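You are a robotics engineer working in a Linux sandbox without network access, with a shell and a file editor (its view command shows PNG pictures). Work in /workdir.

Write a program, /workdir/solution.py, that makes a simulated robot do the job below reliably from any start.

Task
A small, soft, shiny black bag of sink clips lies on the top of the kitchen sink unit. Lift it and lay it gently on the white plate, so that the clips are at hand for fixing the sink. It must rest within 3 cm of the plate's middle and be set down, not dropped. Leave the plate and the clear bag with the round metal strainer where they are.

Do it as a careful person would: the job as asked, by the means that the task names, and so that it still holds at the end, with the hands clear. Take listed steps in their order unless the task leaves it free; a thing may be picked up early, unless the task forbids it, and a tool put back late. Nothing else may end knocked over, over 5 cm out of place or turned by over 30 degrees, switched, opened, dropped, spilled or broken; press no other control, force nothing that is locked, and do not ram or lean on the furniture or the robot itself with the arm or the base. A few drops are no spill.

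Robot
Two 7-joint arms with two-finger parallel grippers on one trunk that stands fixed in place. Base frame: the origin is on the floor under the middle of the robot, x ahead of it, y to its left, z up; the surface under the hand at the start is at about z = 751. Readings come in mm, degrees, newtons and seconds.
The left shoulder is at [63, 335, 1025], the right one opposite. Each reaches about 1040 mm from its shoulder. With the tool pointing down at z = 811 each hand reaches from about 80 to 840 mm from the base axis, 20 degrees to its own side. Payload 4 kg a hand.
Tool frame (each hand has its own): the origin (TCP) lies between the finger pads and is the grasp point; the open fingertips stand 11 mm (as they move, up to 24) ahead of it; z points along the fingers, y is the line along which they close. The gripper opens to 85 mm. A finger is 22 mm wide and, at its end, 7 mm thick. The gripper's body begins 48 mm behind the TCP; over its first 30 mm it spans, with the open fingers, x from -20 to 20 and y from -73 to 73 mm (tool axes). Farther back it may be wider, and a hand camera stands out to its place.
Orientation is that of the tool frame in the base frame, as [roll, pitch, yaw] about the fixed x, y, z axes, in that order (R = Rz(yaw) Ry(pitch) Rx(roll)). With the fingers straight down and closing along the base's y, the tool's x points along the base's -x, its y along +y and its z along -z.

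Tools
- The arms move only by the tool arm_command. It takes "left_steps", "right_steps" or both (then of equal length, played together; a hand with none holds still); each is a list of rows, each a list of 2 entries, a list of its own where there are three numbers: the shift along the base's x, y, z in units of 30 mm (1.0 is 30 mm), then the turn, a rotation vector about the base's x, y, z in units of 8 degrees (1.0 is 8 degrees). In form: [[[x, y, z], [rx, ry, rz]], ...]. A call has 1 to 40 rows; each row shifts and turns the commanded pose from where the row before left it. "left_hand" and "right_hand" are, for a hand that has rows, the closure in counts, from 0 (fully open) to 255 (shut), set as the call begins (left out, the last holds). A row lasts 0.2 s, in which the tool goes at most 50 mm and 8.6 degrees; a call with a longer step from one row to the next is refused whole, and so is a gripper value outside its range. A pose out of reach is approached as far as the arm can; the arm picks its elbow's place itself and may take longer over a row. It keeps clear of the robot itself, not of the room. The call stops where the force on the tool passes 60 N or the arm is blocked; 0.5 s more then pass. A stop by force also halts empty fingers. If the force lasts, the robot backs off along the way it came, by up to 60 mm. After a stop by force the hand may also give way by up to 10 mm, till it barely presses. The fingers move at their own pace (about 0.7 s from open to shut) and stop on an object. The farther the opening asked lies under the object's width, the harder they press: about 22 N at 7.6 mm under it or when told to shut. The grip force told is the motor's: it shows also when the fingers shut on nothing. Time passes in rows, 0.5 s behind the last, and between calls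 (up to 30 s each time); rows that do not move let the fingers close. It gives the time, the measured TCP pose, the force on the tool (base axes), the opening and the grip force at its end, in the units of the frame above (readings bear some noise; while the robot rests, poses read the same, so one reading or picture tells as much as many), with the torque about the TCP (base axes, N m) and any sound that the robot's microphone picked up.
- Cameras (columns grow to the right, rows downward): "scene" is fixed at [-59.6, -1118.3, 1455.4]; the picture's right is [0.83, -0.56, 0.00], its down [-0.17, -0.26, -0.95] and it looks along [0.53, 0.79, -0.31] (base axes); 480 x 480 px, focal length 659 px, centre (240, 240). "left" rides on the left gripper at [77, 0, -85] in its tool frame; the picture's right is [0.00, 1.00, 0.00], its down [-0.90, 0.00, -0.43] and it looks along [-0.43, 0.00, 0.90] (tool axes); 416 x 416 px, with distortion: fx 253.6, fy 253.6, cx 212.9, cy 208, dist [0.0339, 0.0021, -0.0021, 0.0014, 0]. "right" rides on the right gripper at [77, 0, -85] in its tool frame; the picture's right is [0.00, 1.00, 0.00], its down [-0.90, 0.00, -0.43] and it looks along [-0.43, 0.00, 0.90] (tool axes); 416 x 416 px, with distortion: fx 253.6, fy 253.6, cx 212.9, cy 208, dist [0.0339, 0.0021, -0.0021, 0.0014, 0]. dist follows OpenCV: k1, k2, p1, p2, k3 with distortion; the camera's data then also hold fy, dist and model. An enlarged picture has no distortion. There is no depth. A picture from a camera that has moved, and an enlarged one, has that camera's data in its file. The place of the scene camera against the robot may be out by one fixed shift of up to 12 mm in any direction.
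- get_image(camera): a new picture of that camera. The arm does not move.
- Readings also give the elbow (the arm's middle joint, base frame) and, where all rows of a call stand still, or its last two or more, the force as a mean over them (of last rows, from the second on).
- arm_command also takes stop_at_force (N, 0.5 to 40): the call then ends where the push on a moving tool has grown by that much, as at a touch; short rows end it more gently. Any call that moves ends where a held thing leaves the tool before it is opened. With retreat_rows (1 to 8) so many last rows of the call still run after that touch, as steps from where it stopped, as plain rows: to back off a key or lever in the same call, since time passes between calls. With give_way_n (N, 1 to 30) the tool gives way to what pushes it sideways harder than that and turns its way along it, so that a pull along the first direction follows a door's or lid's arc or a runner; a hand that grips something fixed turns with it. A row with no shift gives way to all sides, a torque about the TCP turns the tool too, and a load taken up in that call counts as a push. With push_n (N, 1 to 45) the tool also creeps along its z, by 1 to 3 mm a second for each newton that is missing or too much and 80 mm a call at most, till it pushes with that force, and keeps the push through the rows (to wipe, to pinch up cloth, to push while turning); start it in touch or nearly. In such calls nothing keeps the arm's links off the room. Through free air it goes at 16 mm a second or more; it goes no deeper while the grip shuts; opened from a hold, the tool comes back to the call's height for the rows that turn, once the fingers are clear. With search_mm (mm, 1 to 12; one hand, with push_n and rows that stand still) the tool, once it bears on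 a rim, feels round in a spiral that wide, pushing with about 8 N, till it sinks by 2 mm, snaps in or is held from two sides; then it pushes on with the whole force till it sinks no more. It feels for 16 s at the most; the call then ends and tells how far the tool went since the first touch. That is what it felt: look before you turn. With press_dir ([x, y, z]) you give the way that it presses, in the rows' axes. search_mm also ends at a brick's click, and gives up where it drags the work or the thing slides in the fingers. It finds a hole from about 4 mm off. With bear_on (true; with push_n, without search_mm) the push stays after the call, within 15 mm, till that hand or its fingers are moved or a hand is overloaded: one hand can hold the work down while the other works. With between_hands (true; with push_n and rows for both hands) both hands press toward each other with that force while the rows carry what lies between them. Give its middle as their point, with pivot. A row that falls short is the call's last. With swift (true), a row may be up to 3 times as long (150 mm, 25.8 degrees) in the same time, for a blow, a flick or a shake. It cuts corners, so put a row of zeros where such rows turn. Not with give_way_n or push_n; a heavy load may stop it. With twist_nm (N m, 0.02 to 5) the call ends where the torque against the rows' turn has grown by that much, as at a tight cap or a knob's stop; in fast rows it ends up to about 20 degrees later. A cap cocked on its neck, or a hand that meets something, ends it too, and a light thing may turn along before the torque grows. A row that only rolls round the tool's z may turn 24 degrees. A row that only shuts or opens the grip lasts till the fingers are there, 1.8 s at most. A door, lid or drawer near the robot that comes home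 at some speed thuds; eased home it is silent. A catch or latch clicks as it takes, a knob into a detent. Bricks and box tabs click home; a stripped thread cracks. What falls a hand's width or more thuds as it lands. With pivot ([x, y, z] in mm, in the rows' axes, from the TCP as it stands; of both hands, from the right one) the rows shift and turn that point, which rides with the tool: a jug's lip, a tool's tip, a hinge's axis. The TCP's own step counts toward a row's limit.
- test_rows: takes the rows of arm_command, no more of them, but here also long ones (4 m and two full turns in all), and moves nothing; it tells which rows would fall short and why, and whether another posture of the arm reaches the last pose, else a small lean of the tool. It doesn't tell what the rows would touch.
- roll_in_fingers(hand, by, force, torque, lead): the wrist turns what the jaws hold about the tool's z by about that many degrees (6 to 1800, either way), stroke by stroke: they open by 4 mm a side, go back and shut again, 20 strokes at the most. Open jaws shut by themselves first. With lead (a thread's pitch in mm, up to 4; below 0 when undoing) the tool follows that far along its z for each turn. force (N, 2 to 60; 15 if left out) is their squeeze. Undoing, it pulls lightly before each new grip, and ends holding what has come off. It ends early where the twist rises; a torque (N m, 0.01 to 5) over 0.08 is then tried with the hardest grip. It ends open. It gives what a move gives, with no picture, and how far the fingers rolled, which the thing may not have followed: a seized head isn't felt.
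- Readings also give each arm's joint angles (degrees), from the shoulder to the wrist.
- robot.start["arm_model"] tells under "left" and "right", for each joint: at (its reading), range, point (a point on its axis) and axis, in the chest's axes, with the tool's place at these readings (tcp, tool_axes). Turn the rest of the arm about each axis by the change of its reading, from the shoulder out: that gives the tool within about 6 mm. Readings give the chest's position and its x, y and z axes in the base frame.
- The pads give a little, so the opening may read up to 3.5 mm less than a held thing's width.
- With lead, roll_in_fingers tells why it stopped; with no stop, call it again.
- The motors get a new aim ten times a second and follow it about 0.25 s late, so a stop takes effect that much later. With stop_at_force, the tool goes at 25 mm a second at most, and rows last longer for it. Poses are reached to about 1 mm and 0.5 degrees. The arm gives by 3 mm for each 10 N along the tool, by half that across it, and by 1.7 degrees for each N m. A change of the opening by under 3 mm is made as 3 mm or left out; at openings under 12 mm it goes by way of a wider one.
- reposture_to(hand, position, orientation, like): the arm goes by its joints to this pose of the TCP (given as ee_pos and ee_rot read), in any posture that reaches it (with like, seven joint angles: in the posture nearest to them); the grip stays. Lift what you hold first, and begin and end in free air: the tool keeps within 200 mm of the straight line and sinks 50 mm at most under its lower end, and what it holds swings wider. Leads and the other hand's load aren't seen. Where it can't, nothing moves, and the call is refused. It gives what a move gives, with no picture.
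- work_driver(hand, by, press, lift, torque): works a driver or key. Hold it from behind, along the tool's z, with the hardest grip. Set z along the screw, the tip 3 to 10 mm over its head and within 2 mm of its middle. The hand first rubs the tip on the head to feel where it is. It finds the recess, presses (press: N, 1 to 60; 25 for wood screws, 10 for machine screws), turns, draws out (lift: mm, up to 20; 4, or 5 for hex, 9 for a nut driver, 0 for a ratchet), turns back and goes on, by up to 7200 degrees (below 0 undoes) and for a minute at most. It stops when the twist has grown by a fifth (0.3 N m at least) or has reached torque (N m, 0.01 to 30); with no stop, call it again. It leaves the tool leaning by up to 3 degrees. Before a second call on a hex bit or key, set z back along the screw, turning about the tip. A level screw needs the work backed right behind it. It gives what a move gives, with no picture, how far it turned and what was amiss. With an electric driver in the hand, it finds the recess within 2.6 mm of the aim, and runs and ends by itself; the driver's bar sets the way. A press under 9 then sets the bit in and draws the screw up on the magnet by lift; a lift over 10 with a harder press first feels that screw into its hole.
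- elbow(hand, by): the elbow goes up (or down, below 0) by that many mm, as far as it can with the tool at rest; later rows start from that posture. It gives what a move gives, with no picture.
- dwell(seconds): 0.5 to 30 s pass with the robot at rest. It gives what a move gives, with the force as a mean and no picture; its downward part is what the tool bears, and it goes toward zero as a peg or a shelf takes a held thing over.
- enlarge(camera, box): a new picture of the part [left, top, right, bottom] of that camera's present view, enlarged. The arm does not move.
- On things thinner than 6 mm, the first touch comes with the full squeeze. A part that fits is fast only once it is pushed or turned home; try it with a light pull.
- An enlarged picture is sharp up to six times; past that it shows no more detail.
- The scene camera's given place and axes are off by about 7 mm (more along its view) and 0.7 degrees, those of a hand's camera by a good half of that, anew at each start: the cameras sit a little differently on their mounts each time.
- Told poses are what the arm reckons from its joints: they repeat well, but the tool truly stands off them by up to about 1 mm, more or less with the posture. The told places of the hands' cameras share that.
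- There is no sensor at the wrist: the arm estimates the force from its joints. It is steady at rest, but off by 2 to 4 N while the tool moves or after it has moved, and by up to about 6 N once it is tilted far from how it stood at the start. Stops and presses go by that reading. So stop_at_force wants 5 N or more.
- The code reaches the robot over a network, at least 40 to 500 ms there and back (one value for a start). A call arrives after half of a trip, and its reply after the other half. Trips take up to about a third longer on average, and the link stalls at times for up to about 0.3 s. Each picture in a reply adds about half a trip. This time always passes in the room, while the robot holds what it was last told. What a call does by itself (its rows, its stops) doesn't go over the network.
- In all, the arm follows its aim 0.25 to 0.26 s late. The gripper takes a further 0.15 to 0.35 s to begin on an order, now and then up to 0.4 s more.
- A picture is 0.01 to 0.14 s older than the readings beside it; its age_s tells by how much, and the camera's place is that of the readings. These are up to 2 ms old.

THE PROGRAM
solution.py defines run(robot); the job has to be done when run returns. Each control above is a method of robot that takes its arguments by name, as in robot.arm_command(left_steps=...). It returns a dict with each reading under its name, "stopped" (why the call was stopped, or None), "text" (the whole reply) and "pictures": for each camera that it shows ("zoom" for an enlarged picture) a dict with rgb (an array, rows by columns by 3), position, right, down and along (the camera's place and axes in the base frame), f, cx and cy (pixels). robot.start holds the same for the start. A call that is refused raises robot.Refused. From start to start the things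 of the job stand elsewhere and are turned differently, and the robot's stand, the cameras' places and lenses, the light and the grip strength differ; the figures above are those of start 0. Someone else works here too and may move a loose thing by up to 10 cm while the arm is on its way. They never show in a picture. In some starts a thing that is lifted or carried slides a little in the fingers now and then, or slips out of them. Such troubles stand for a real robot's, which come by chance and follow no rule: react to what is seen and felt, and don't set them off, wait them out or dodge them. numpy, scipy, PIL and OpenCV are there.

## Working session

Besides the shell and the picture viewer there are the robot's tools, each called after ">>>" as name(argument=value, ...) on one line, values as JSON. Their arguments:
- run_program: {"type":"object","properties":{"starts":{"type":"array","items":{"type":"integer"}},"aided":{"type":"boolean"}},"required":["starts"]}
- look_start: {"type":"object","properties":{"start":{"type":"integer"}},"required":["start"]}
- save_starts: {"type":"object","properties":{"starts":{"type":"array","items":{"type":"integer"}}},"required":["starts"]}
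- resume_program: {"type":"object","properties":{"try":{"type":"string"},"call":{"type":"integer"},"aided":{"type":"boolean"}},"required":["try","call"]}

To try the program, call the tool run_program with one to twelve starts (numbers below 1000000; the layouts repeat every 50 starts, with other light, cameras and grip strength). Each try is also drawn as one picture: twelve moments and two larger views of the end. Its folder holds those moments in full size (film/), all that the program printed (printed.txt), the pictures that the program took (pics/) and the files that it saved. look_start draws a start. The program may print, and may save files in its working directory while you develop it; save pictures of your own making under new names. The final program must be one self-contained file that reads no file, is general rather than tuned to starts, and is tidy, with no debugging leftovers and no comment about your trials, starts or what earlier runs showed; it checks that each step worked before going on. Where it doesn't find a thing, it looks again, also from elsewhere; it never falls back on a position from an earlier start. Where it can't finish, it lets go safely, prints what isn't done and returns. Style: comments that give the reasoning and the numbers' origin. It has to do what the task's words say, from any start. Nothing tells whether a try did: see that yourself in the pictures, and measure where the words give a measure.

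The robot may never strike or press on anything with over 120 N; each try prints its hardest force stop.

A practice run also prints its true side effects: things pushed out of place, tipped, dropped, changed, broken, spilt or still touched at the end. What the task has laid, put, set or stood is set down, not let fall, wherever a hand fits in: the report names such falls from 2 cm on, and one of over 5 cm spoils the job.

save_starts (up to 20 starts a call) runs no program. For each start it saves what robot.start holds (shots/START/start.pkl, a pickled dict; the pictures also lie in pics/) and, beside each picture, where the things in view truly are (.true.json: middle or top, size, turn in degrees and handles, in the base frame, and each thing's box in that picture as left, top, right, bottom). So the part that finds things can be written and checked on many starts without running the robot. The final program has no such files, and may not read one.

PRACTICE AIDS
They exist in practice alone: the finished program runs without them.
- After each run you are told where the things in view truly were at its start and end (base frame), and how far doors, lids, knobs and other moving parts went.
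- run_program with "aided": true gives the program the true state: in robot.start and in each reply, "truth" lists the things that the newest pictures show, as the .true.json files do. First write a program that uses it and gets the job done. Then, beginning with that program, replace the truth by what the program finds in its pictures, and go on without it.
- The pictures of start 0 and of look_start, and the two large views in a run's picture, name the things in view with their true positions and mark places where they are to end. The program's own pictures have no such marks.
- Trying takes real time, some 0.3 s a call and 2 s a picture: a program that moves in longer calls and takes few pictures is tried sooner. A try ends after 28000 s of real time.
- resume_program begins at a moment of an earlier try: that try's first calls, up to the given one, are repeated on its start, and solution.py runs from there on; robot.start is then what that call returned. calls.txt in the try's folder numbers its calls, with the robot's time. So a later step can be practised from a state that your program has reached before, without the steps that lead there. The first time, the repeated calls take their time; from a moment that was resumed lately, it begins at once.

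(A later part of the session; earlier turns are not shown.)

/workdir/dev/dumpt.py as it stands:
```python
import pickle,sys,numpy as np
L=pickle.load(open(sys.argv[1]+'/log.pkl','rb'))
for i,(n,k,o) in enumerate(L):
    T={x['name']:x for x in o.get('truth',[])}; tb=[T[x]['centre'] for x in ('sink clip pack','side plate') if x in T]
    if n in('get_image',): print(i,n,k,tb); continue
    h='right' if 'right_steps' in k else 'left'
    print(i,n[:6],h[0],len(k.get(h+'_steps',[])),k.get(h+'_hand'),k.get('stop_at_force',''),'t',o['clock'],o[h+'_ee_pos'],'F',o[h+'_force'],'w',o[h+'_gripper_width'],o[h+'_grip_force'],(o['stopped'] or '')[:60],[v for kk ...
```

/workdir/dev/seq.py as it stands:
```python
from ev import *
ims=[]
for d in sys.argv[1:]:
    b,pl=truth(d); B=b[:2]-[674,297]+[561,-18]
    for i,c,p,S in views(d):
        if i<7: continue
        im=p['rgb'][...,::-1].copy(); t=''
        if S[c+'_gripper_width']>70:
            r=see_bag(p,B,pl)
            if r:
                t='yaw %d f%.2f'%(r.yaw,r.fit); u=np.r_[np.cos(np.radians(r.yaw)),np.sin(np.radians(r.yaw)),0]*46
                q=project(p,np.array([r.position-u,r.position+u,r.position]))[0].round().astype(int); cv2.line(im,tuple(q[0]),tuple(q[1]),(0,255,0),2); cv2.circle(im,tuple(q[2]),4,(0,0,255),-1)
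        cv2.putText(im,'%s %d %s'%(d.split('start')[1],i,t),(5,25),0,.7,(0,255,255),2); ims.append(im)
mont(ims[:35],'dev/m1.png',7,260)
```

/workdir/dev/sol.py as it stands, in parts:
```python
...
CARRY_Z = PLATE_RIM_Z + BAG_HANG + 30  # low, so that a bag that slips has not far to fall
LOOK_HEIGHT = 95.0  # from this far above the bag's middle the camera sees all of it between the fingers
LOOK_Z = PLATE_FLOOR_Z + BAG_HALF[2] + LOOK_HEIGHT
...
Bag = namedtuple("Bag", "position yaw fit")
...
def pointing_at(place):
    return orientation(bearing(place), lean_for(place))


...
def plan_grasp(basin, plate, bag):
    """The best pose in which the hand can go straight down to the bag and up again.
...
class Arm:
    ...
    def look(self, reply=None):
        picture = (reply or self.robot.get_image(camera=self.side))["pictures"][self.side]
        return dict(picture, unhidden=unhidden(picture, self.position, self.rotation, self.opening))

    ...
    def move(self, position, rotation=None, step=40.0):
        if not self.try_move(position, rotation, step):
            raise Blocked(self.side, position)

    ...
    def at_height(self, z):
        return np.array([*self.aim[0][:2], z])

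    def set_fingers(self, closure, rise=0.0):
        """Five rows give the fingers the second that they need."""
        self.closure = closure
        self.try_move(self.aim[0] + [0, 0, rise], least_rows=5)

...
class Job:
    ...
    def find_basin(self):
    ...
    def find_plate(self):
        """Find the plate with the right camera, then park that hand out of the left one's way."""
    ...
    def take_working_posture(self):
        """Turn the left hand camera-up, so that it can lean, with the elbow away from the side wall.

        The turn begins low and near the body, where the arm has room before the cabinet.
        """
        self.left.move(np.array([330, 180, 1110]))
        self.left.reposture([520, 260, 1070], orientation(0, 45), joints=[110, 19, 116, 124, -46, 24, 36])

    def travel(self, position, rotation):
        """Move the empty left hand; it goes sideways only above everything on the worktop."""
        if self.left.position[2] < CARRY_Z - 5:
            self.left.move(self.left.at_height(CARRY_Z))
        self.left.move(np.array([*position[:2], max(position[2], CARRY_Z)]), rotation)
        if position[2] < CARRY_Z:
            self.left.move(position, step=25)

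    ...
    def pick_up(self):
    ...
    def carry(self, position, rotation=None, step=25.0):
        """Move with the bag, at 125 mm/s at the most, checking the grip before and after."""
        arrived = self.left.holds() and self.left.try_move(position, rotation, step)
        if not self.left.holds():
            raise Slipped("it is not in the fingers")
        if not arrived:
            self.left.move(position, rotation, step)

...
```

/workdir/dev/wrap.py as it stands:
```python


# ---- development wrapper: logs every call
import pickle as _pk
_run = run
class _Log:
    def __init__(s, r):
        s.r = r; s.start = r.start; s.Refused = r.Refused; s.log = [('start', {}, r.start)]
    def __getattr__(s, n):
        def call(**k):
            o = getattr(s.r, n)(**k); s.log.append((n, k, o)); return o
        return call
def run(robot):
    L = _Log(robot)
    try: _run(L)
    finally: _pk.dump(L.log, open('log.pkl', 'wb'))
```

```bash
cd /workdir; python dev/dumpt.py runs/016_start800 | sed -n '13,70p' | cut -c1-200; python dev/dumpt.py runs/016_start805 | sed -n '11,24p' | cut -c1-200; python dev/seq.py runs/016_start800 runs/016_start818; cat dev/t9.py
```

```text
12 arm_co l 6 140  t 24.5 [668.4, 298.2, 1012.8] F [1.7, -2.0, -4.9] w 40.9 11.3   [[680.0, 297.0, 1003.0], [594.0, -336.0, 927.0]]
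13 arm_co l 18 140  t 29.1 [546.2, -122.9, 1012.4] F [-0.7, 0.3, -3.2] w 40.9 11.1   [[555.0, -130.0, 1003.0], [594.0, -336.0, 927.0]]
14 arm_co l 2 0  t 30.7 [533.0, -169.5, 1012.6] F [0.9, -0.6, -1.1] w 85.3 0.1   [[526.0, -185.0, 783.0], [594.0, -336.0, 927.0]]
15 arm_co l 3 0  t 32.0 [532.9, -169.5, 1012.7] F [1.0, -0.7, -1.3] w 85.3 0.1   [[526.0, -185.0, 783.0], [594.0, -336.0, 927.0]]
16 arm_co l 4 140  t 34.2 [532.9, -169.5, 1012.7] F [0.9, -0.8, -1.3] w 38.9 0.0   [[526.0, -185.0, 783.0], [594.0, -336.0, 927.0]]
17 arm_co l 5 175  t 36.3 [533.0, -169.5, 1012.7] F [0.9, -0.6, -1.0] w 26.7 0.1   [[526.0, -185.0, 783.0], [594.0, -336.0, 927.0]]
18 arm_co l 5 210  t 38.5 [532.9, -169.5, 1012.7] F [0.7, -0.7, -1.1] w 14.8 0.1   [[526.0, -185.0, 783.0], [594.0, -336.0, 927.0]]
19 arm_co l 5 0  t 41.0 [533.0, -169.5, 1012.7] F [0.9, -0.6, -1.1] w 84.7 0.1   [[526.0, -185.0, 783.0], [594.0, -336.0, 927.0]]
20 arm_co l 2 0  t 42.1 [533.0, -169.7, 1042.2] F [1.0, -1.2, -1.8] w 84.7 0.0   [[526.0, -185.0, 783.0], [594.0, -336.0, 927.0]]
21 get_image {'camera': 'left'} [[526.0, -185.0, 783.0], [594.0, -336.0, 927.0]]
22 arm_co l 2 0  t 44.1 [518.0, -178.1, 1011.6] F [0.0, -0.2, -1.6] w 84.7 0.0   [[526.0, -185.0, 783.0], [594.0, -336.0, 927.0]]
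23 arm_co l 6 0  t 46.8 [518.8, -178.2, 876.3] F [0.4, -2.5, -2.2] w 84.7 0.1   [[526.0, -185.0, 783.0], [594.0, -336.0, 927.0]]
24 get_image {'camera': 'left'} [[526.0, -185.0, 783.0], [594.0, -336.0, 927.0]]
25 arm_co l 4 0  t 49.0 [517.8, -178.0, 1012.1] F [0.9, 0.0, -2.7] w 84.7 0.1   [[526.0, -185.0, 783.0], [594.0, -336.0, 927.0]]
26 arm_co l 4 0  t 50.6 [624.3, -128.3, 1046.8] F [-0.2, 0.6, -1.6] w 84.7 0.1   [[526.0, -185.0, 783.0], [594.0, -336.0, 927.0]]
27 get_image {'camera': 'left'} [[526.0, -185.0, 783.0], [594.0, -336.0, 927.0]]
28 arm_co l 4 0  t 53.1 [742.4, -64.5, 1011.5] F [1.1, -1.0, -0.5] w 84.7 0.1   [[526.0, -185.0, 783.0], [594.0, -336.0, 927.0]]
29 arm_co l 6 0  t 55.0 [738.8, -62.9, 867.2] F [-13.3, 3.1, -4.9] w 85.3 0.0   [[526.0, -185.0, 783.0], [594.0, -336.0, 927.0]]
30 get_image {'camera': 'left'} [[526.0, -185.0, 783.0], [594.0, -336.0, 927.0]]
31 arm_co l 3 0  t 57.5 [734.7, -38.6, 832.7] F [0.3, -1.2, -1.4] w 84.7 0.1   [[526.0, -185.0, 783.0], [594.0, -336.0, 927.0]]
32 arm_co l 11 0 10 t 60.7 [734.9, -38.9, 777.5] F [0.4, -0.3, -0.3] w 84.7 0.1   [[526.0, -185.0, 783.0], [594.0, -336.0, 927.0]]
33 arm_co l 5 140  t 62.4 [735.2, -39.2, 788.1] F [0.4, -0.7, -3.5] w 38.3 0.1   [[526.0, -185.0, 783.0], [594.0, -336.0, 927.0]]
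34 arm_co l 5 175  t 64.5 [735.3, -39.3, 788.2] F [0.3, -0.7, -3.7] w 26.4 0.1   [[526.0, -185.0, 783.0], [594.0, -336.0, 927.0]]
35 arm_co l 5 210  t 66.7 [735.3, -39.2, 788.2] F [0.4, -0.9, -3.7] w 14.5 0.0   [[526.0, -185.0, 783.0], [594.0, -336.0, 927.0]]
36 arm_co l 5 0  t 69.2 [735.3, -39.2, 788.2] F [0.4, -0.8, -3.5] w 85.3 0.0   [[526.0, -185.0, 783.0], [594.0, -336.0, 927.0]]
37 arm_co l 17 0  t 73.3 [734.6, -38.8, 1041.2] F [1.2, -1.6, -1.3] w 85.3 0.1   [[526.0, -185.0, 783.0], [594.0, -336.0, 927.0]]
38 get_image {'camera': 'left'} [[526.0, -185.0, 783.0], [594.0, -336.0, 927.0]]
39 arm_co l 5 0  t 75.7 [701.8, 7.6, 1011.9] F [0.5, -0.8, -0.6] w 85.3 0.2   [[526.0, -185.0, 783.0], [594.0, -336.0, 927.0]]
40 arm_co l 6 0  t 77.6 [702.1, 8.3, 874.7] F [0.7, -2.2, 0.2] w 85.3 0.0   [[526.0, -185.0, 783.0], [594.0, -336.0, 927.0]]
41 get_image {'camera': 'left'} [[526.0, -185.0, 783.0], [594.0, -336.0, 927.0]]
42 arm_co l 4 0  t 79.7 [701.8, 8.2, 1010.4] F [0.1, -1.0, -2.7] w 85.3 0.0   [[526.0, -185.0, 783.0], [594.0, -336.0, 927.0]]
43 arm_co l 3 0  t 81.2 [623.8, 50.9, 1046.8] F [0.4, 0.2, -1.1] w 85.3 0.1   [[526.0, -185.0, 783.0], [594.0, -336.0, 927.0]]
44 get_image {'camera': 'left'} [[526.0, -185.0, 783.0], [594.0, -336.0, 927.0]]
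45 arm_co l 5 0  t 83.5 [719.1, 61.7, 1012.0] F [-0.1, -1.3, -1.4] w 85.3 0.0   [[526.0, -185.0, 783.0], [594.0, -336.0, 927.0]]
46 arm_co l 6 0  t 85.4 [718.7, 61.9, 875.4] F [-0.7, -2.0, 0.8] w 85.3 0.2   [[526.0, -185.0, 783.0], [594.0, -336.0, 927.0]]
47 get_image {'camera': 'left'} [[526.0, -185.0, 783.0], [594.0, -336.0, 927.0]]
48 arm_co l 4 0  t 87.3 [718.3, 61.2, 1011.7] F [0.0, -0.4, -2.0] w 85.3 0.2   [[526.0, -185.0, 783.0], [594.0, -336.0, 927.0]]
49 arm_co l 5 0  t 89.2 [624.3, 51.1, 1046.0] F [0.6, -0.9, -1.1] w 85.3 0.0   [[526.0, -185.0, 783.0], [594.0, -336.0, 927.0]]
50 get_image {'camera': 'left'} [[526.0, -185.0, 783.0], [594.0, -336.0, 927.0]]
51 arm_co l 5 0  t 91.6 [719.8, 61.8, 1011.0] F [-0.9, -0.5, -0.4] w 85.3 0.1   [[526.0, -185.0, 783.0], [594.0, -336.0, 927.0]]
52 arm_co l 6 0  t 94.4 [719.3, 61.8, 874.9] F [0.9, -1.1, -1.0] w 85.3 0.1   [[526.0, -185.0, 783.0], [594.0, -336.0, 927.0]]
53 get_image {'camera': 'left'} [[526.0, -185.0, 783.0], [594.0, -336.0, 927.0]]
54 arm_co l 4 0  t 96.5 [719.4, 61.9, 1011.2] F [-0.1, -0.9, -1.2] w 85.3 0.0   [[526.0, -185.0, 783.0], [594.0, -336.0, 927.0]]
55 arm_co l 5 0  t 99.1 [624.0, 51.1, 1045.3] F [0.7, 1.6, 0.0] w 85.3 0.1   [[526.0, -185.0, 783.0], [594.0, -336.0, 927.0]]
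56 get_image {'camera': 'left'} [[526.0, -185.0, 783.0], [594.0, -336.0, 927.0]]
57 arm_co l 5 0  t 101.4 [718.9, 59.2, 1010.8] F [-0.7, -1.0, -2.6] w 85.3 0.1   [[526.0, -185.0, 783.0], [594.0, -336.0, 927.0]]
58 arm_co l 6 0  t 104.2 [718.3, 59.4, 874.8] F [0.5, -1.0, 0.6] w 85.3 0.0   [[526.0, -185.0, 783.0], [594.0, -336.0, 927.0]]
59 get_image {'camera': 'left'} [[526.0, -185.0, 783.0], [594.0, -336.0, 927.0]]
60 arm_co l 4 0  t 106.9 [718.8, 59.9, 1010.3] F [-1.2, -1.1, -1.7] w 85.3 0.0   [[526.0, -185.0, 783.0], [594.0, -336.0, 927.0]]
61 arm_co l 5 0  t 108.6 [623.0, 50.6, 1045.1] F [2.3, -1.2, -0.6] w 85.3 0.0   [[526.0, -185.0, 783.0], [594.0, -336.0, 927.0]]
62 get_image {'camera': 'left'} [[526.0, -185.0, 783.0], [594.0, -336.0, 927.0]]
63 arm_co l 5 0  t 110.8 [718.1, 59.9, 1010.6] F [-1.2, 0.0, -1.6] w 85.3 0.0   [[526.0, -185.0, 783.0], [594.0, -336.0, 927.0]]
64 arm_co l 6 0  t 112.8 [718.6, 59.5, 874.6] F [0.1, -1.1, 0.3] w 85.3 0.1   [[526.0, -185.0, 783.0], [594.0, -336.0, 927.0]]
65 arm_co l 12 0  t 116.0 [718.2, 59.4, 1039.9] F [-0.2, -1.2, -1.5] w 85.3 0.1   [[526.0, -185.0, 783.0], [594.0, -336.0, 927.0]]
10 arm_co l 11 0 10 t 19.6 [675.2, 347.9, 945.1] F [2.1, -0.6, -1.1] w 85.2 0.0   [[674.0, 347.0, 942.0], [665.0, -315.0, 927.0]]
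11 arm_co l 5 140  t 21.1 [675.1, 348.3, 958.5] F [4.6, -0.6, 4.0] w 41.2 13.1   [[680.0, 349.0, 951.0], [665.0, -315.0, 927.0]]
12 arm_co l 2 140  t 22.1 [674.5, 348.3, 973.2] F [3.3, 0.8, -1.9] w 40.4 10.0   [[680.0, 349.0, 963.0], [665.0, -315.0, 927.0]]
13 arm_co l 2 0  t 23.9 [674.6, 348.1, 974.4] F [3.8, 0.7, -0.4] w 85.2 0.0   [[676.0, 344.0, 944.0], [665.0, -315.0, 927.0]]
14 arm_co l 3 0  t 25.1 [674.6, 348.1, 974.5] F [3.8, 0.7, -0.3] w 85.2 0.1   [[676.0, 344.0, 944.0], [665.0, -315.0, 927.0]]
15 arm_co l 4 140  t 27.3 [674.5, 348.1, 974.8] F [3.9, 1.3, 0.2] w 39.2 2.2   [[681.0, 350.0, 947.0], [665.0, -315.0, 927.0]]
16 arm_co l 5 175  t 29.5 [674.4, 348.4, 975.9] F [2.9, 0.7, 2.9] w 28.0 7.0   [[682.0, 350.0, 949.0], [665.0, -315.0, 927.0]]
17 arm_co l 4 175  t 30.9 [674.7, 347.2, 1011.6] F [5.5, 0.9, 0.6] w 26.0 0.0 stopped in row 4 (left hand): the held thing left the tool;   [[687.0, 345.0, 943.0], [665.0, -315.0, 927.0]]
18 arm_co l 5 210  t 33.1 [674.7, 347.1, 1011.6] F [5.4, 1.0, 0.6] w 15.2 0.1   [[687.0, 345.0, 943.0], [665.0, -315.0, 927.0]]
19 arm_co l 5 0  t 35.7 [674.7, 347.1, 1011.6] F [5.4, 0.9, 0.5] w 84.8 0.0   [[687.0, 345.0, 943.0], [665.0, -315.0, 927.0]]
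20 arm_co l 3 0  t 36.9 [674.2, 347.8, 1042.0] F [3.0, 0.0, -0.7] w 84.8 0.1   [[687.0, 345.0, 943.0], [665.0, -315.0, 927.0]]
21 arm_co l 10 0  t 41.4 [329.2, 181.0, 1109.8] F [2.6, -0.1, -0.7] w 84.8 0.2   [[687.0, 345.0, 943.0], [665.0, -315.0, 927.0]]
22 repost l 0 None  t 48.1 [520.5, 260.3, 1070.5] F [2.7, 0.3, -1.0] w 84.8 0.0   [[687.0, 345.0, 943.0], [665.0, -315.0, 927.0]]
23 get_image {'camera': 'left'} [[687.0, 345.0, 943.0], [665.0, -315.0, 927.0]]
import sys,time; sys.path.insert(0,'dev')
from sol import *
for B in ([511,82],[561,-18],[661,32]):
  B=np.array(B,float); print(B); t=time.time()
  for z,xs,ys in ((781,(-176,-140,-60,60,120,176),(176,150,100,0,-100,-150,-176)),(947,(13,113,213),(415,380,315,250,-330))):
    for y in ys:
        row=[]
        for x in xs:
            bag=Bag(np.array([*(B+[x,y]),z]),-20,1)
            try:
                p,R=plan_grasp(B,bag,37); a=R.apply([0,0,1]); xx=R.apply([1,0,0])
                row.append('l%3d@%4d y%4d s%2d'%(np.degrees(np.arccos(-a[2])),np.degrees(np.arctan2(a[1],a[0])),np.degrees(np.arctan2(xx[1],xx[0])),np.linalg.norm(p-bag.position)+.1))
            except Unfinished: row.append(' '*9+'-'+' '*9)
        print('%5d'%y,' | '.join(row))
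  print(time.time()-t)
```

View /workdir/dev/m1.png

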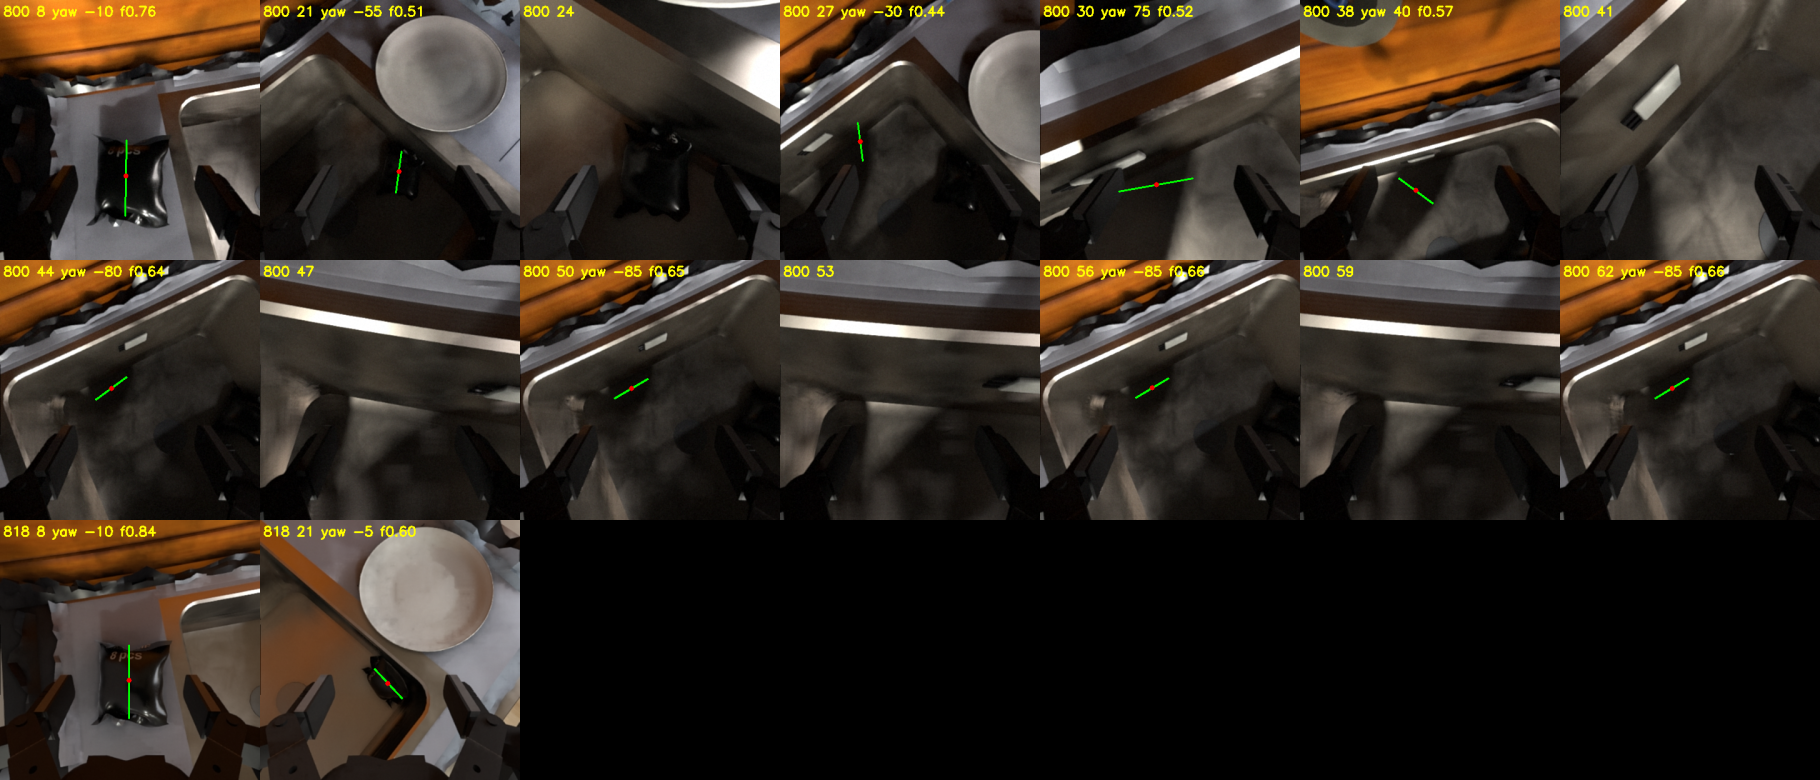

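```bash
cd /workdir; cat > dev/gather.py <<'EOF'


# ---- development: drop the bag somewhere and take pictures all round
def _gather(self):
    rng = np.random.default_rng(int(abs(self.robot.start['left_ee_pos'][0] * 1000)))
    self.find_basin(); self.find_plate(); self.take_working_posture()
    self.left.look()
    self.pick_up()
    a = self.left.aim[0]; b = np.append(self.plate, CARRY_Z)
    f = rng.uniform(0.2, 0.8)
    self.carry(a + f * (b - a), pointing_at(self.plate))
    self.left.set_fingers(0)
    self.left.move(self.left.at_height(CARRY_Z + 30))
    r = self.robot.get_image(camera='left')
    t = np.array([x for x in r['truth'] if x['name'] == 'sink clip pack'][0]['centre'], float)
    for xy in ((110, 290), (60, 70), (-90, 0), (60, -110), (-130, -330), (70, -330)):
        place = np.append(self.basin + xy, LOOK_Z)
        self.travel(place, pointing_at(place)); self.left.look()
    for p in (t + [*rng.normal(0, 8, 2), 0], np.array([*(self.basin + rng.uniform([-100, -130], [110, 130])), 781.])):
        try:
            position, rotation = plan_grasp(self.basin, self.plate, Bag(p, rng.uniform(-90, 90), 1))
        except Unfinished:
            continue
        self.travel(position + [0, 0, LOOK_HEIGHT], rotation); self.left.look()
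    return 0
Job.do = _gather
Job.draw_back = lambda self: None
EOF
cat dev/sol.py dev/gather.py dev/wrap.py > solution.py
```

```text
(no output)
```

>>> run_program(starts=[900,901,902,903,904,905,906,907,908,909,910,800], aided=true)

```text
start 900: the program ran to its end; ended at 62 s after 36 calls; force stops 0; side effects: none; picture: runs/017_start900/film.png
truly, at the start (base frame, mm): sink clip pack middle [674.0, 297.0, 947.0]; side plate middle [594.0, -336.0, 927.0], turned -128.0 degrees; strainer kit bag middle [420.0, 320.0, 935.0]; bagged sink strainer middle [420.0, 320.0, 928.0], turned -90.0 degrees
truly, at the end (base frame, mm): sink clip pack middle [626.0, -28.0, 777.0]; side plate middle [594.0, -336.0, 927.0], turned -128.0 degrees
Done: the bag lies 0 mm from the plate's middle.

start 901: the program ran to its end; ended at 55 s after 36 calls; force stops 0; side effects: none; picture: runs/017_start901/film.png
truly, at the start (base frame, mm): sink clip pack middle [674.0, 347.0, 947.0]; side plate middle [409.0, -300.0, 927.0], turned 175.0 degrees; strainer kit bag middle [420.0, 370.0, 935.0]; bagged sink strainer middle [420.0, 370.0, 928.0], turned -90.0 degrees
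truly, at the end (base frame, mm): sink clip pack middle [596.0, 135.0, 778.0]; side plate middle [409.0, -300.0, 927.0], turned 175.0 degrees; bagged sink strainer middle [420.0, 370.0, 928.0], turned -90.0 degrees; strainer kit bag middle [420.0, 370.0, 935.0]
Done: the bag lies 0 mm from the plate's middle.

start 902: the program ran to its end; ended at 56 s after 36 calls; force stops 0; side effects: none; picture: runs/017_start902/film.png
truly, at the start (base frame, mm): sink clip pack middle [624.0, 297.0, 947.0]; side plate middle [464.0, -355.0, 927.0], turned 165.0 degrees; strainer kit bag middle [370.0, 320.0, 935.0]; bagged sink strainer middle [370.0, 320.0, 928.0], turned -90.0 degrees
truly, at the end (base frame, mm): sink clip pack middle [573.0, 68.0, 777.0]; side plate middle [464.0, -355.0, 927.0], turned 165.0 degrees
Done: the bag lies 0 mm from the plate's middle.

start 903: the program ran to its end; ended at 66 s after 36 calls; force stops 0; side effects: none; picture: runs/017_start903/film.png
truly, at the start (base frame, mm): sink clip pack middle [724.0, 347.0, 947.0]; side plate middle [443.0, -272.0, 927.0], turned -87.0 degrees; strainer kit bag middle [470.0, 370.0, 935.0]; bagged sink strainer middle [470.0, 370.0, 928.0], turned -90.0 degrees
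truly, at the end (base frame, mm): sink clip pack middle [599.0, 94.0, 781.0]; side plate middle [443.0, -272.0, 927.0], turned -87.0 degrees; bagged sink strainer middle [470.0, 370.0, 928.0], turned -90.0 degrees; strainer kit bag middle [470.0, 370.0, 935.0]
Done: the bag lies 0 mm from the plate's middle.

start 904: the program ran to its end; ended at 57 s after 36 calls; force stops 0; side effects: none; picture: runs/017_start904/film.png
truly, at the start (base frame, mm): sink clip pack middle [674.0, 347.0, 947.0]; side plate middle [464.0, -300.0, 927.0], turned -176.0 degrees; strainer kit bag middle [420.0, 370.0, 935.0]; bagged sink strainer middle [420.0, 370.0, 928.0], turned -90.0 degrees
truly, at the end (base frame, mm): sink clip pack middle [558.0, -21.0, 777.0]; side plate middle [464.0, -300.0, 927.0], turned -176.0 degrees
Done: the bag lies 0 mm from the plate's middle.

start 905: the program ran to its end; ended at 57 s after 36 calls; force stops 0; side effects: none; picture: runs/017_start905/film.png
truly, at the start (base frame, mm): sink clip pack middle [674.0, 347.0, 947.0]; side plate middle [665.0, -315.0, 927.0], turned 65.0 degrees; strainer kit bag middle [420.0, 370.0, 935.0]; bagged sink strainer middle [420.0, 370.0, 928.0], turned -90.0 degrees
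truly, at the end (base frame, mm): sink clip pack middle [660.0, -102.0, 776.0]; side plate middle [665.0, -315.0, 927.0], turned 65.0 degrees; bagged sink strainer middle [420.0, 370.0, 928.0], turned -90.0 degrees; strainer kit bag middle [420.0, 370.0, 935.0]
Done: the bag lies 0 mm from the plate's middle.

start 906: the program ran to its end; ended at 53 s after 36 calls; force stops 0; side effects: none; picture: runs/017_start906/film.png
truly, at the start (base frame, mm): sink clip pack middle [624.0, 297.0, 947.0]; side plate middle [542.0, -335.0, 927.0], turned -58.0 degrees; strainer kit bag middle [370.0, 320.0, 935.0]; bagged sink strainer middle [370.0, 320.0, 928.0], turned -90.0 degrees
truly, at the end (base frame, mm): sink clip pack middle [574.0, -113.0, 777.0]; side plate middle [542.0, -335.0, 927.0], turned -58.0 degrees; bagged sink strainer middle [370.0, 320.0, 928.0], turned -90.0 degrees; strainer kit bag middle [370.0, 320.0, 935.0]
Done: the bag lies 0 mm from the plate's middle.

start 907: the program ran to its end; ended at 55 s after 36 calls; force stops 0; side effects: none; picture: runs/017_start907/film.png
truly, at the start (base frame, mm): sink clip pack middle [724.0, 347.0, 947.0]; side plate middle [488.0, -311.0, 927.0], turned -180.0 degrees; strainer kit bag middle [470.0, 370.0, 935.0]; bagged sink strainer middle [470.0, 370.0, 928.0], turned -90.0 degrees
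truly, at the end (base frame, mm): sink clip pack middle [596.0, 25.0, 779.0]; side plate middle [488.0, -311.0, 927.0], turned -180.0 degrees; strainer kit bag middle [470.0, 370.0, 935.0]
Done: the bag lies 0 mm from the plate's middle.

start 908: the program ran to its end; ended at 60 s after 36 calls; force stops 0; side effects: none; picture: runs/017_start908/film.png
truly, at the start (base frame, mm): sink clip pack middle [624.0, 347.0, 947.0]; side plate middle [474.0, -317.0, 927.0], turned -153.0 degrees; strainer kit bag middle [370.0, 370.0, 935.0]; bagged sink strainer middle [370.0, 370.0, 928.0], turned -90.0 degrees
truly, at the end (base frame, mm): sink clip pack middle [510.0, -127.0, 778.0]; side plate middle [534.0, -327.0, 927.0], turned -153.0 degrees
Done: the bag lies 0 mm from the plate's middle.

start 909: the program ran to its end; ended at 65 s after 36 calls; force stops 0; side effects: none; picture: runs/017_start909/film.png
truly, at the start (base frame, mm): sink clip pack middle [724.0, 347.0, 947.0]; side plate middle [493.0, -303.0, 927.0], turned -155.0 degrees; strainer kit bag middle [470.0, 370.0, 935.0]; bagged sink strainer middle [470.0, 370.0, 928.0], turned -90.0 degrees
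truly, at the end (base frame, mm): sink clip pack middle [550.0, -113.0, 777.0]; side plate middle [493.0, -303.0, 927.0], turned -155.0 degrees; bagged sink strainer middle [470.0, 370.0, 928.0], turned -90.0 degrees; strainer kit bag middle [470.0, 370.0, 935.0]
Done: the bag lies 0 mm from the plate's middle.

start 910: the program ran to its end; ended at 61 s after 36 calls; force stops 0; side effects: none; picture: runs/017_start910/film.png
truly, at the start (base frame, mm): sink clip pack middle [624.0, 397.0, 947.0]; side plate middle [354.0, -221.0, 927.0], turned 8.0 degrees; strainer kit bag middle [370.0, 420.0, 935.0]; bagged sink strainer middle [370.0, 420.0, 928.0], turned -90.0 degrees
truly, at the end (base frame, mm): sink clip pack middle [458.0, -13.0, 781.0]; side plate middle [354.0, -221.0, 927.0], turned 8.0 degrees; bagged sink strainer middle [370.0, 420.0, 928.0], turned -90.0 degrees; strainer kit bag middle [370.0, 420.0, 935.0]
Done: the bag lies 0 mm from the plate's middle.

start 800: the program ran to its end; ended at 56 s after 36 calls; force stops 0; side effects: none; picture: runs/017_start800/film.png
truly, at the start (base frame, mm): sink clip pack middle [674.0, 297.0, 947.0]; side plate middle [594.0, -336.0, 927.0], turned -128.0 degrees; strainer kit bag middle [420.0, 320.0, 935.0]; bagged sink strainer middle [420.0, 320.0, 928.0], turned -90.0 degrees
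truly, at the end (base frame, mm): sink clip pack middle [606.0, -71.0, 777.0]; side plate middle [594.0, -336.0, 927.0], turned -128.0 degrees; bagged sink strainer middle [420.0, 320.0, 928.0], turned -90.0 degrees; strainer kit bag middle [420.0, 320.0, 935.0]
Done: the bag lies 0 mm from the plate's middle.
```

>>> run_program(starts=[911,912,913,914,915,916,917,918,919,600,608,500], aided=true)

```text
start 911: the program ran to its end; ended at 61 s after 36 calls; force stops 0; side effects: none; picture: runs/018_start911/film.png
truly, at the start (base frame, mm): sink clip pack middle [624.0, 347.0, 947.0]; side plate middle [328.0, -288.0, 927.0], turned -57.0 degrees; strainer kit bag middle [370.0, 370.0, 935.0]; bagged sink strainer middle [370.0, 370.0, 928.0], turned -90.0 degrees
truly, at the end (base frame, mm): sink clip pack middle [427.0, -43.0, 777.0]; side plate middle [328.0, -288.0, 927.0], turned -57.0 degrees; bagged sink strainer middle [370.0, 370.0, 928.0], turned -90.0 degrees; strainer kit bag middle [370.0, 370.0, 935.0]
Done: the bag lies 0 mm from the plate's middle.

start 912: the program ran to its end; ended at 59 s after 36 calls; force stops 0; side effects: none; picture: runs/018_start912/film.png
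truly, at the start (base frame, mm): sink clip pack middle [674.0, 347.0, 947.0]; side plate middle [626.0, -298.0, 927.0], turned 132.0 degrees; strainer kit bag middle [420.0, 370.0, 935.0]; bagged sink strainer middle [420.0, 370.0, 928.0], turned -90.0 degrees
truly, at the end (base frame, mm): sink clip pack middle [644.0, 54.0, 777.0]; side plate middle [626.0, -298.0, 927.0], turned 132.0 degrees; bagged sink strainer middle [420.0, 370.0, 928.0], turned -90.0 degrees; strainer kit bag middle [420.0, 370.0, 935.0]
Done: the bag lies 0 mm from the plate's middle.

start 913: the program ran to its end; ended at 64 s after 36 calls; force stops 0; side effects: none; picture: runs/018_start913/film.png
truly, at the start (base frame, mm): sink clip pack middle [624.0, 347.0, 947.0]; side plate middle [515.0, -303.0, 927.0], turned 57.0 degrees; strainer kit bag middle [370.0, 370.0, 935.0]; bagged sink strainer middle [370.0, 370.0, 928.0], turned -90.0 degrees
truly, at the end (base frame, mm): sink clip pack middle [580.0, 132.0, 778.0]; side plate middle [515.0, -303.0, 927.0], turned 57.0 degrees; bagged sink strainer middle [370.0, 370.0, 928.0], turned -90.0 degrees; strainer kit bag middle [370.0, 370.0, 935.0]
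Done: the bag lies 0 mm from the plate's middle.

start 914: the program ran to its end; ended at 55 s after 36 calls; force stops 0; side effects: none; picture: runs/018_start914/film.png
truly, at the start (base frame, mm): sink clip pack middle [624.0, 297.0, 947.0]; side plate middle [579.0, -328.0, 927.0], turned 162.0 degrees; strainer kit bag middle [370.0, 320.0, 935.0]; bagged sink strainer middle [370.0, 320.0, 928.0], turned -90.0 degrees
truly, at the end (base frame, mm): sink clip pack middle [575.0, -176.0, 778.0]; side plate middle [579.0, -328.0, 927.0], turned 162.0 degrees; bagged sink strainer middle [370.0, 320.0, 928.0], turned -90.0 degrees
Done: the bag lies 0 mm from the plate's middle.

start 915: the program ran to its end; ended at 57 s after 36 calls; force stops 0; side effects: none; picture: runs/018_start915/film.png
truly, at the start (base frame, mm): sink clip pack middle [674.0, 347.0, 947.0]; side plate middle [466.0, -287.0, 927.0], turned -157.0 degrees; strainer kit bag middle [420.0, 370.0, 935.0]; bagged sink strainer middle [420.0, 370.0, 928.0], turned -90.0 degrees
truly, at the end (base frame, mm): sink clip pack middle [544.0, -23.0, 778.0]; side plate middle [466.0, -287.0, 927.0], turned -157.0 degrees
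Done: the bag lies 0 mm from the plate's middle.

start 916: the program ran to its end; ended at 57 s after 36 calls; force stops 0; side effects: none; picture: runs/018_start916/film.png
truly, at the start (base frame, mm): sink clip pack middle [624.0, 397.0, 947.0]; side plate middle [630.0, -270.0, 927.0], turned 175.0 degrees; strainer kit bag middle [370.0, 420.0, 935.0]; bagged sink strainer middle [370.0, 420.0, 928.0], turned -90.0 degrees
truly, at the end (base frame, mm): sink clip pack middle [627.0, 217.0, 776.0]; side plate middle [630.0, -270.0, 927.0], turned 175.0 degrees; bagged sink strainer middle [370.0, 420.0, 928.0], turned -90.0 degrees; strainer kit bag middle [370.0, 420.0, 935.0]
Done: the bag lies 0 mm from the plate's middle.

start 917: the program ran to its end; ended at 57 s after 36 calls; force stops 0; side effects: none; picture: runs/018_start917/film.png
truly, at the start (base frame, mm): sink clip pack middle [674.0, 297.0, 947.0]; side plate middle [415.0, -337.0, 927.0], turned -147.0 degrees; strainer kit bag middle [420.0, 320.0, 935.0]; bagged sink strainer middle [420.0, 320.0, 928.0], turned -90.0 degrees
truly, at the end (base frame, mm): sink clip pack middle [581.0, 68.0, 776.0]; side plate middle [415.0, -337.0, 927.0], turned -147.0 degrees; bagged sink strainer middle [420.0, 320.0, 928.0], turned -90.0 degrees; strainer kit bag middle [420.0, 320.0, 935.0]
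Done: the bag lies 0 mm from the plate's middle.

start 918: the program ran to its end; ended at 57 s after 36 calls; force stops 0; side effects: none; picture: runs/018_start918/film.png
truly, at the start (base frame, mm): sink clip pack middle [774.0, 347.0, 947.0]; side plate middle [561.0, -301.0, 927.0], turned 112.0 degrees; strainer kit bag middle [520.0, 370.0, 935.0]; bagged sink strainer middle [520.0, 370.0, 928.0], turned -90.0 degrees
truly, at the end (base frame, mm): sink clip pack middle [609.0, -123.0, 776.0]; side plate middle [561.0, -301.0, 927.0], turned 112.0 degrees
Done: the bag lies 0 mm from the plate's middle.

start 919: the program ran to its end; ended at 65 s after 36 calls; force stops 0; side effects: none; picture: runs/018_start919/film.png
truly, at the start (base frame, mm): sink clip pack middle [724.0, 297.0, 947.0]; side plate middle [404.0, -341.0, 927.0], turned -30.0 degrees; strainer kit bag middle [470.0, 320.0, 935.0]; bagged sink strainer middle [470.0, 320.0, 928.0], turned -90.0 degrees
truly, at the end (base frame, mm): sink clip pack middle [469.0, -184.0, 785.0]; side plate middle [404.0, -341.0, 927.0], turned -30.0 degrees
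Done: the bag lies 0 mm from the plate's middle.

start 600: the program ran to its end; ended at 64 s after 36 calls; force stops 0; side effects: none; picture: runs/018_start600/film.png
truly, at the start (base frame, mm): sink clip pack middle [674.0, 297.0, 947.0]; side plate middle [594.0, -336.0, 927.0], turned -128.0 degrees; strainer kit bag middle [420.0, 320.0, 935.0]; bagged sink strainer middle [420.0, 320.0, 928.0], turned -90.0 degrees
truly, at the end (base frame, mm): sink clip pack middle [627.0, -151.0, 777.0]; side plate middle [594.0, -336.0, 927.0], turned -128.0 degrees; bagged sink strainer middle [420.0, 320.0, 928.0], turned -90.0 degrees; strainer kit bag middle [420.0, 320.0, 935.0]
Done: the bag lies 0 mm from the plate's middle.

start 608: the program ran to its end; ended at 71 s after 36 calls; force stops 0; side effects: none; picture: runs/018_start608/film.png
truly, at the start (base frame, mm): sink clip pack middle [624.0, 347.0, 947.0]; side plate middle [474.0, -317.0, 927.0], turned -153.0 degrees; strainer kit bag middle [370.0, 370.0, 935.0]; bagged sink strainer middle [370.0, 370.0, 928.0], turned -90.0 degrees
truly, at the end (base frame, mm): sink clip pack middle [529.0, -58.0, 783.0]; side plate middle [474.0, -317.0, 927.0], turned -153.0 degrees; bagged sink strainer middle [370.0, 370.0, 928.0], turned -90.0 degrees; strainer kit bag middle [370.0, 370.0, 935.0]
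Done: the bag lies 0 mm from the plate's middle.

start 500: the program ran to its end; ended at 54 s after 36 calls; force stops 0; side effects: none; picture: runs/018_start500/film.png
truly, at the start (base frame, mm): sink clip pack middle [674.0, 297.0, 947.0]; side plate middle [594.0, -336.0, 927.0], turned -128.0 degrees; strainer kit bag middle [420.0, 320.0, 935.0]; bagged sink strainer middle [420.0, 320.0, 928.0], turned -90.0 degrees
truly, at the end (base frame, mm): sink clip pack middle [648.0, -58.0, 778.0]; side plate middle [594.0, -336.0, 927.0], turned -128.0 degrees; strainer kit bag middle [420.0, 320.0, 935.0]
Done: the bag lies 0 mm from the plate's middle.
```

```bash
cd /workdir; python dev/dumpt.py runs/017_start908 | cut -c1-200
```

```text
0 start l 0 None  t 0.0 [349.3, 139.0, 1236.6] F [0.0, 0.0, 0.0] w 85.1 0.1   [[624.0, 347.0, 947.0], [474.0, -317.0, 927.0]]
1 arm_co r 4 0  t 2.1 [299.6, -316.2, 1179.7] F [-1.6, -1.2, 1.8] w 85.1 0.2   [[624.0, 347.0, 947.0], [474.0, -317.0, 927.0]]
2 get_image {'camera': 'right'} [[624.0, 347.0, 947.0], [474.0, -317.0, 927.0]]
3 arm_co r 6 0  t 4.1 [270.3, -550.2, 1190.3] F [-0.8, -0.1, -0.4] w 85.1 0.1   [[624.0, 347.0, 947.0], [474.0, -317.0, 927.0]]
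4 arm_co l 4 0  t 5.5 [329.3, 180.3, 1110.0] F [0.2, -0.1, 0.2] w 85.1 0.1   [[624.0, 347.0, 947.0], [474.0, -317.0, 927.0]]
5 repost l 0 None  t 12.1 [519.9, 260.0, 1070.2] F [-1.3, -0.8, 0.3] w 85.1 0.0   [[624.0, 347.0, 947.0], [474.0, -317.0, 927.0]]
6 get_image {'camera': 'left'} [[624.0, 347.0, 947.0], [474.0, -317.0, 927.0]]
7 get_image {'camera': 'left'} [[624.0, 347.0, 947.0], [474.0, -317.0, 927.0]]
8 arm_co l 4 0  t 14.6 [627.6, 349.5, 1041.3] F [-2.0, -1.7, 1.6] w 85.1 0.0   [[624.0, 347.0, 947.0], [474.0, -317.0, 927.0]]
9 get_image {'camera': 'left'} [[624.0, 347.0, 947.0], [474.0, -317.0, 927.0]]
10 arm_co l 3 0  t 16.3 [628.1, 356.9, 999.4] F [-1.6, 0.0, 0.9] w 85.1 0.1   [[624.0, 347.0, 947.0], [474.0, -317.0, 927.0]]
11 arm_co l 11 0 10 t 19.1 [627.7, 357.2, 944.2] F [-1.8, -0.9, 0.9] w 85.1 0.2   [[624.0, 361.0, 942.0], [474.0, -317.0, 927.0]]
12 arm_co l 5 140  t 21.7 [628.2, 357.4, 957.9] F [-2.9, -0.7, 7.4] w 39.6 15.7   [[630.0, 359.0, 950.0], [474.0, -317.0, 927.0]]
13 arm_co l 6 140  t 23.5 [627.7, 356.9, 1011.8] F [-0.6, -0.5, -1.6] w 40.0 10.6   [[630.0, 358.0, 1001.0], [474.0, -317.0, 927.0]]
14 arm_co l 21 140  t 28.3 [513.2, -130.3, 1011.5] F [-0.8, 0.4, -0.1] w 40.0 10.7   [[516.0, -132.0, 1000.0], [474.0, -317.0, 927.0]]
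15 arm_co l 5 0  t 30.5 [512.6, -130.3, 1011.2] F [-1.6, 1.1, 0.6] w 85.1 0.1   [[510.0, -127.0, 778.0], [474.0, -317.0, 927.0]]
16 arm_co l 1 0  t 31.3 [512.2, -130.6, 1041.4] F [-1.2, 0.5, -0.4] w 85.1 0.0   [[510.0, -127.0, 778.0], [474.0, -317.0, 927.0]]
17 get_image {'camera': 'left'} [[510.0, -127.0, 778.0], [474.0, -317.0, 927.0]]
18 arm_co l 12 0  t 34.4 [618.5, 315.2, 1046.4] F [-2.1, -0.9, 0.3] w 85.1 0.1   [[510.0, -127.0, 778.0], [474.0, -317.0, 927.0]]
19 get_image {'camera': 'left'} [[510.0, -127.0, 778.0], [474.0, -317.0, 927.0]]
20 arm_co l 6 0  t 36.4 [568.6, 93.5, 1047.0] F [-2.3, 0.6, -0.1] w 85.1 0.1   [[510.0, -127.0, 778.0], [474.0, -317.0, 927.0]]
21 get_image {'camera': 'left'} [[510.0, -127.0, 778.0], [474.0, -317.0, 927.0]]
22 arm_co l 5 0  t 38.2 [418.5, 24.4, 1046.5] F [0.6, 0.5, 0.3] w 85.1 0.1   [[510.0, -127.0, 778.0], [474.0, -317.0, 927.0]]
23 get_image {'camera': 'left'} [[510.0, -127.0, 778.0], [474.0, -317.0, 927.0]]
24 arm_co l 5 0  t 41.2 [568.2, -85.5, 1046.9] F [-1.1, -0.1, 0.5] w 85.1 0.1   [[510.0, -127.0, 778.0], [474.0, -317.0, 927.0]]
25 get_image {'camera': 'left'} [[510.0, -127.0, 778.0], [474.0, -317.0, 927.0]]
26 arm_co l 8 0  t 44.3 [378.7, -305.2, 1047.1] F [-0.4, 0.3, 0.0] w 85.1 0.0   [[510.0, -127.0, 778.0], [474.0, -317.0, 927.0]]
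27 get_image {'camera': 'left'} [[510.0, -127.0, 778.0], [474.0, -317.0, 927.0]]
28 arm_co l 5 0  t 46.8 [577.4, -306.5, 1047.0] F [-1.4, 0.3, -0.1] w 85.1 0.0   [[510.0, -127.0, 778.0], [474.0, -317.0, 927.0]]
29 get_image {'camera': 'left'} [[510.0, -127.0, 778.0], [474.0, -317.0, 927.0]]
30 arm_co l 5 0  t 49.4 [509.7, -128.3, 1011.4] F [-1.5, -0.3, 1.5] w 85.1 0.1   [[510.0, -127.0, 778.0], [474.0, -317.0, 927.0]]
31 arm_co l 6 0  t 51.9 [509.1, -128.1, 872.5] F [-0.8, -1.2, -0.3] w 85.1 0.0   [[510.0, -127.0, 778.0], [534.0, -327.0, 927.0]]
32 get_image {'camera': 'left'} [[510.0, -127.0, 778.0], [534.0, -327.0, 927.0]]
33 arm_co l 4 0  t 53.6 [509.2, -127.3, 1011.5] F [-0.7, 0.2, 0.5] w 85.1 0.0   [[510.0, -127.0, 778.0], [534.0, -327.0, 927.0]]
34 arm_co l 10 0  t 56.9 [529.1, -48.7, 1010.7] F [-1.3, -0.8, 1.0] w 85.1 0.0   [[510.0, -127.0, 778.0], [534.0, -327.0, 927.0]]
35 arm_co l 6 0  t 59.5 [528.5, -48.7, 874.9] F [-1.7, 0.7, 0.2] w 85.1 0.1   [[510.0, -127.0, 778.0], [534.0, -327.0, 927.0]]
36 get_image {'camera': 'left'} [[510.0, -127.0, 778.0], [534.0, -327.0, 927.0]]
```

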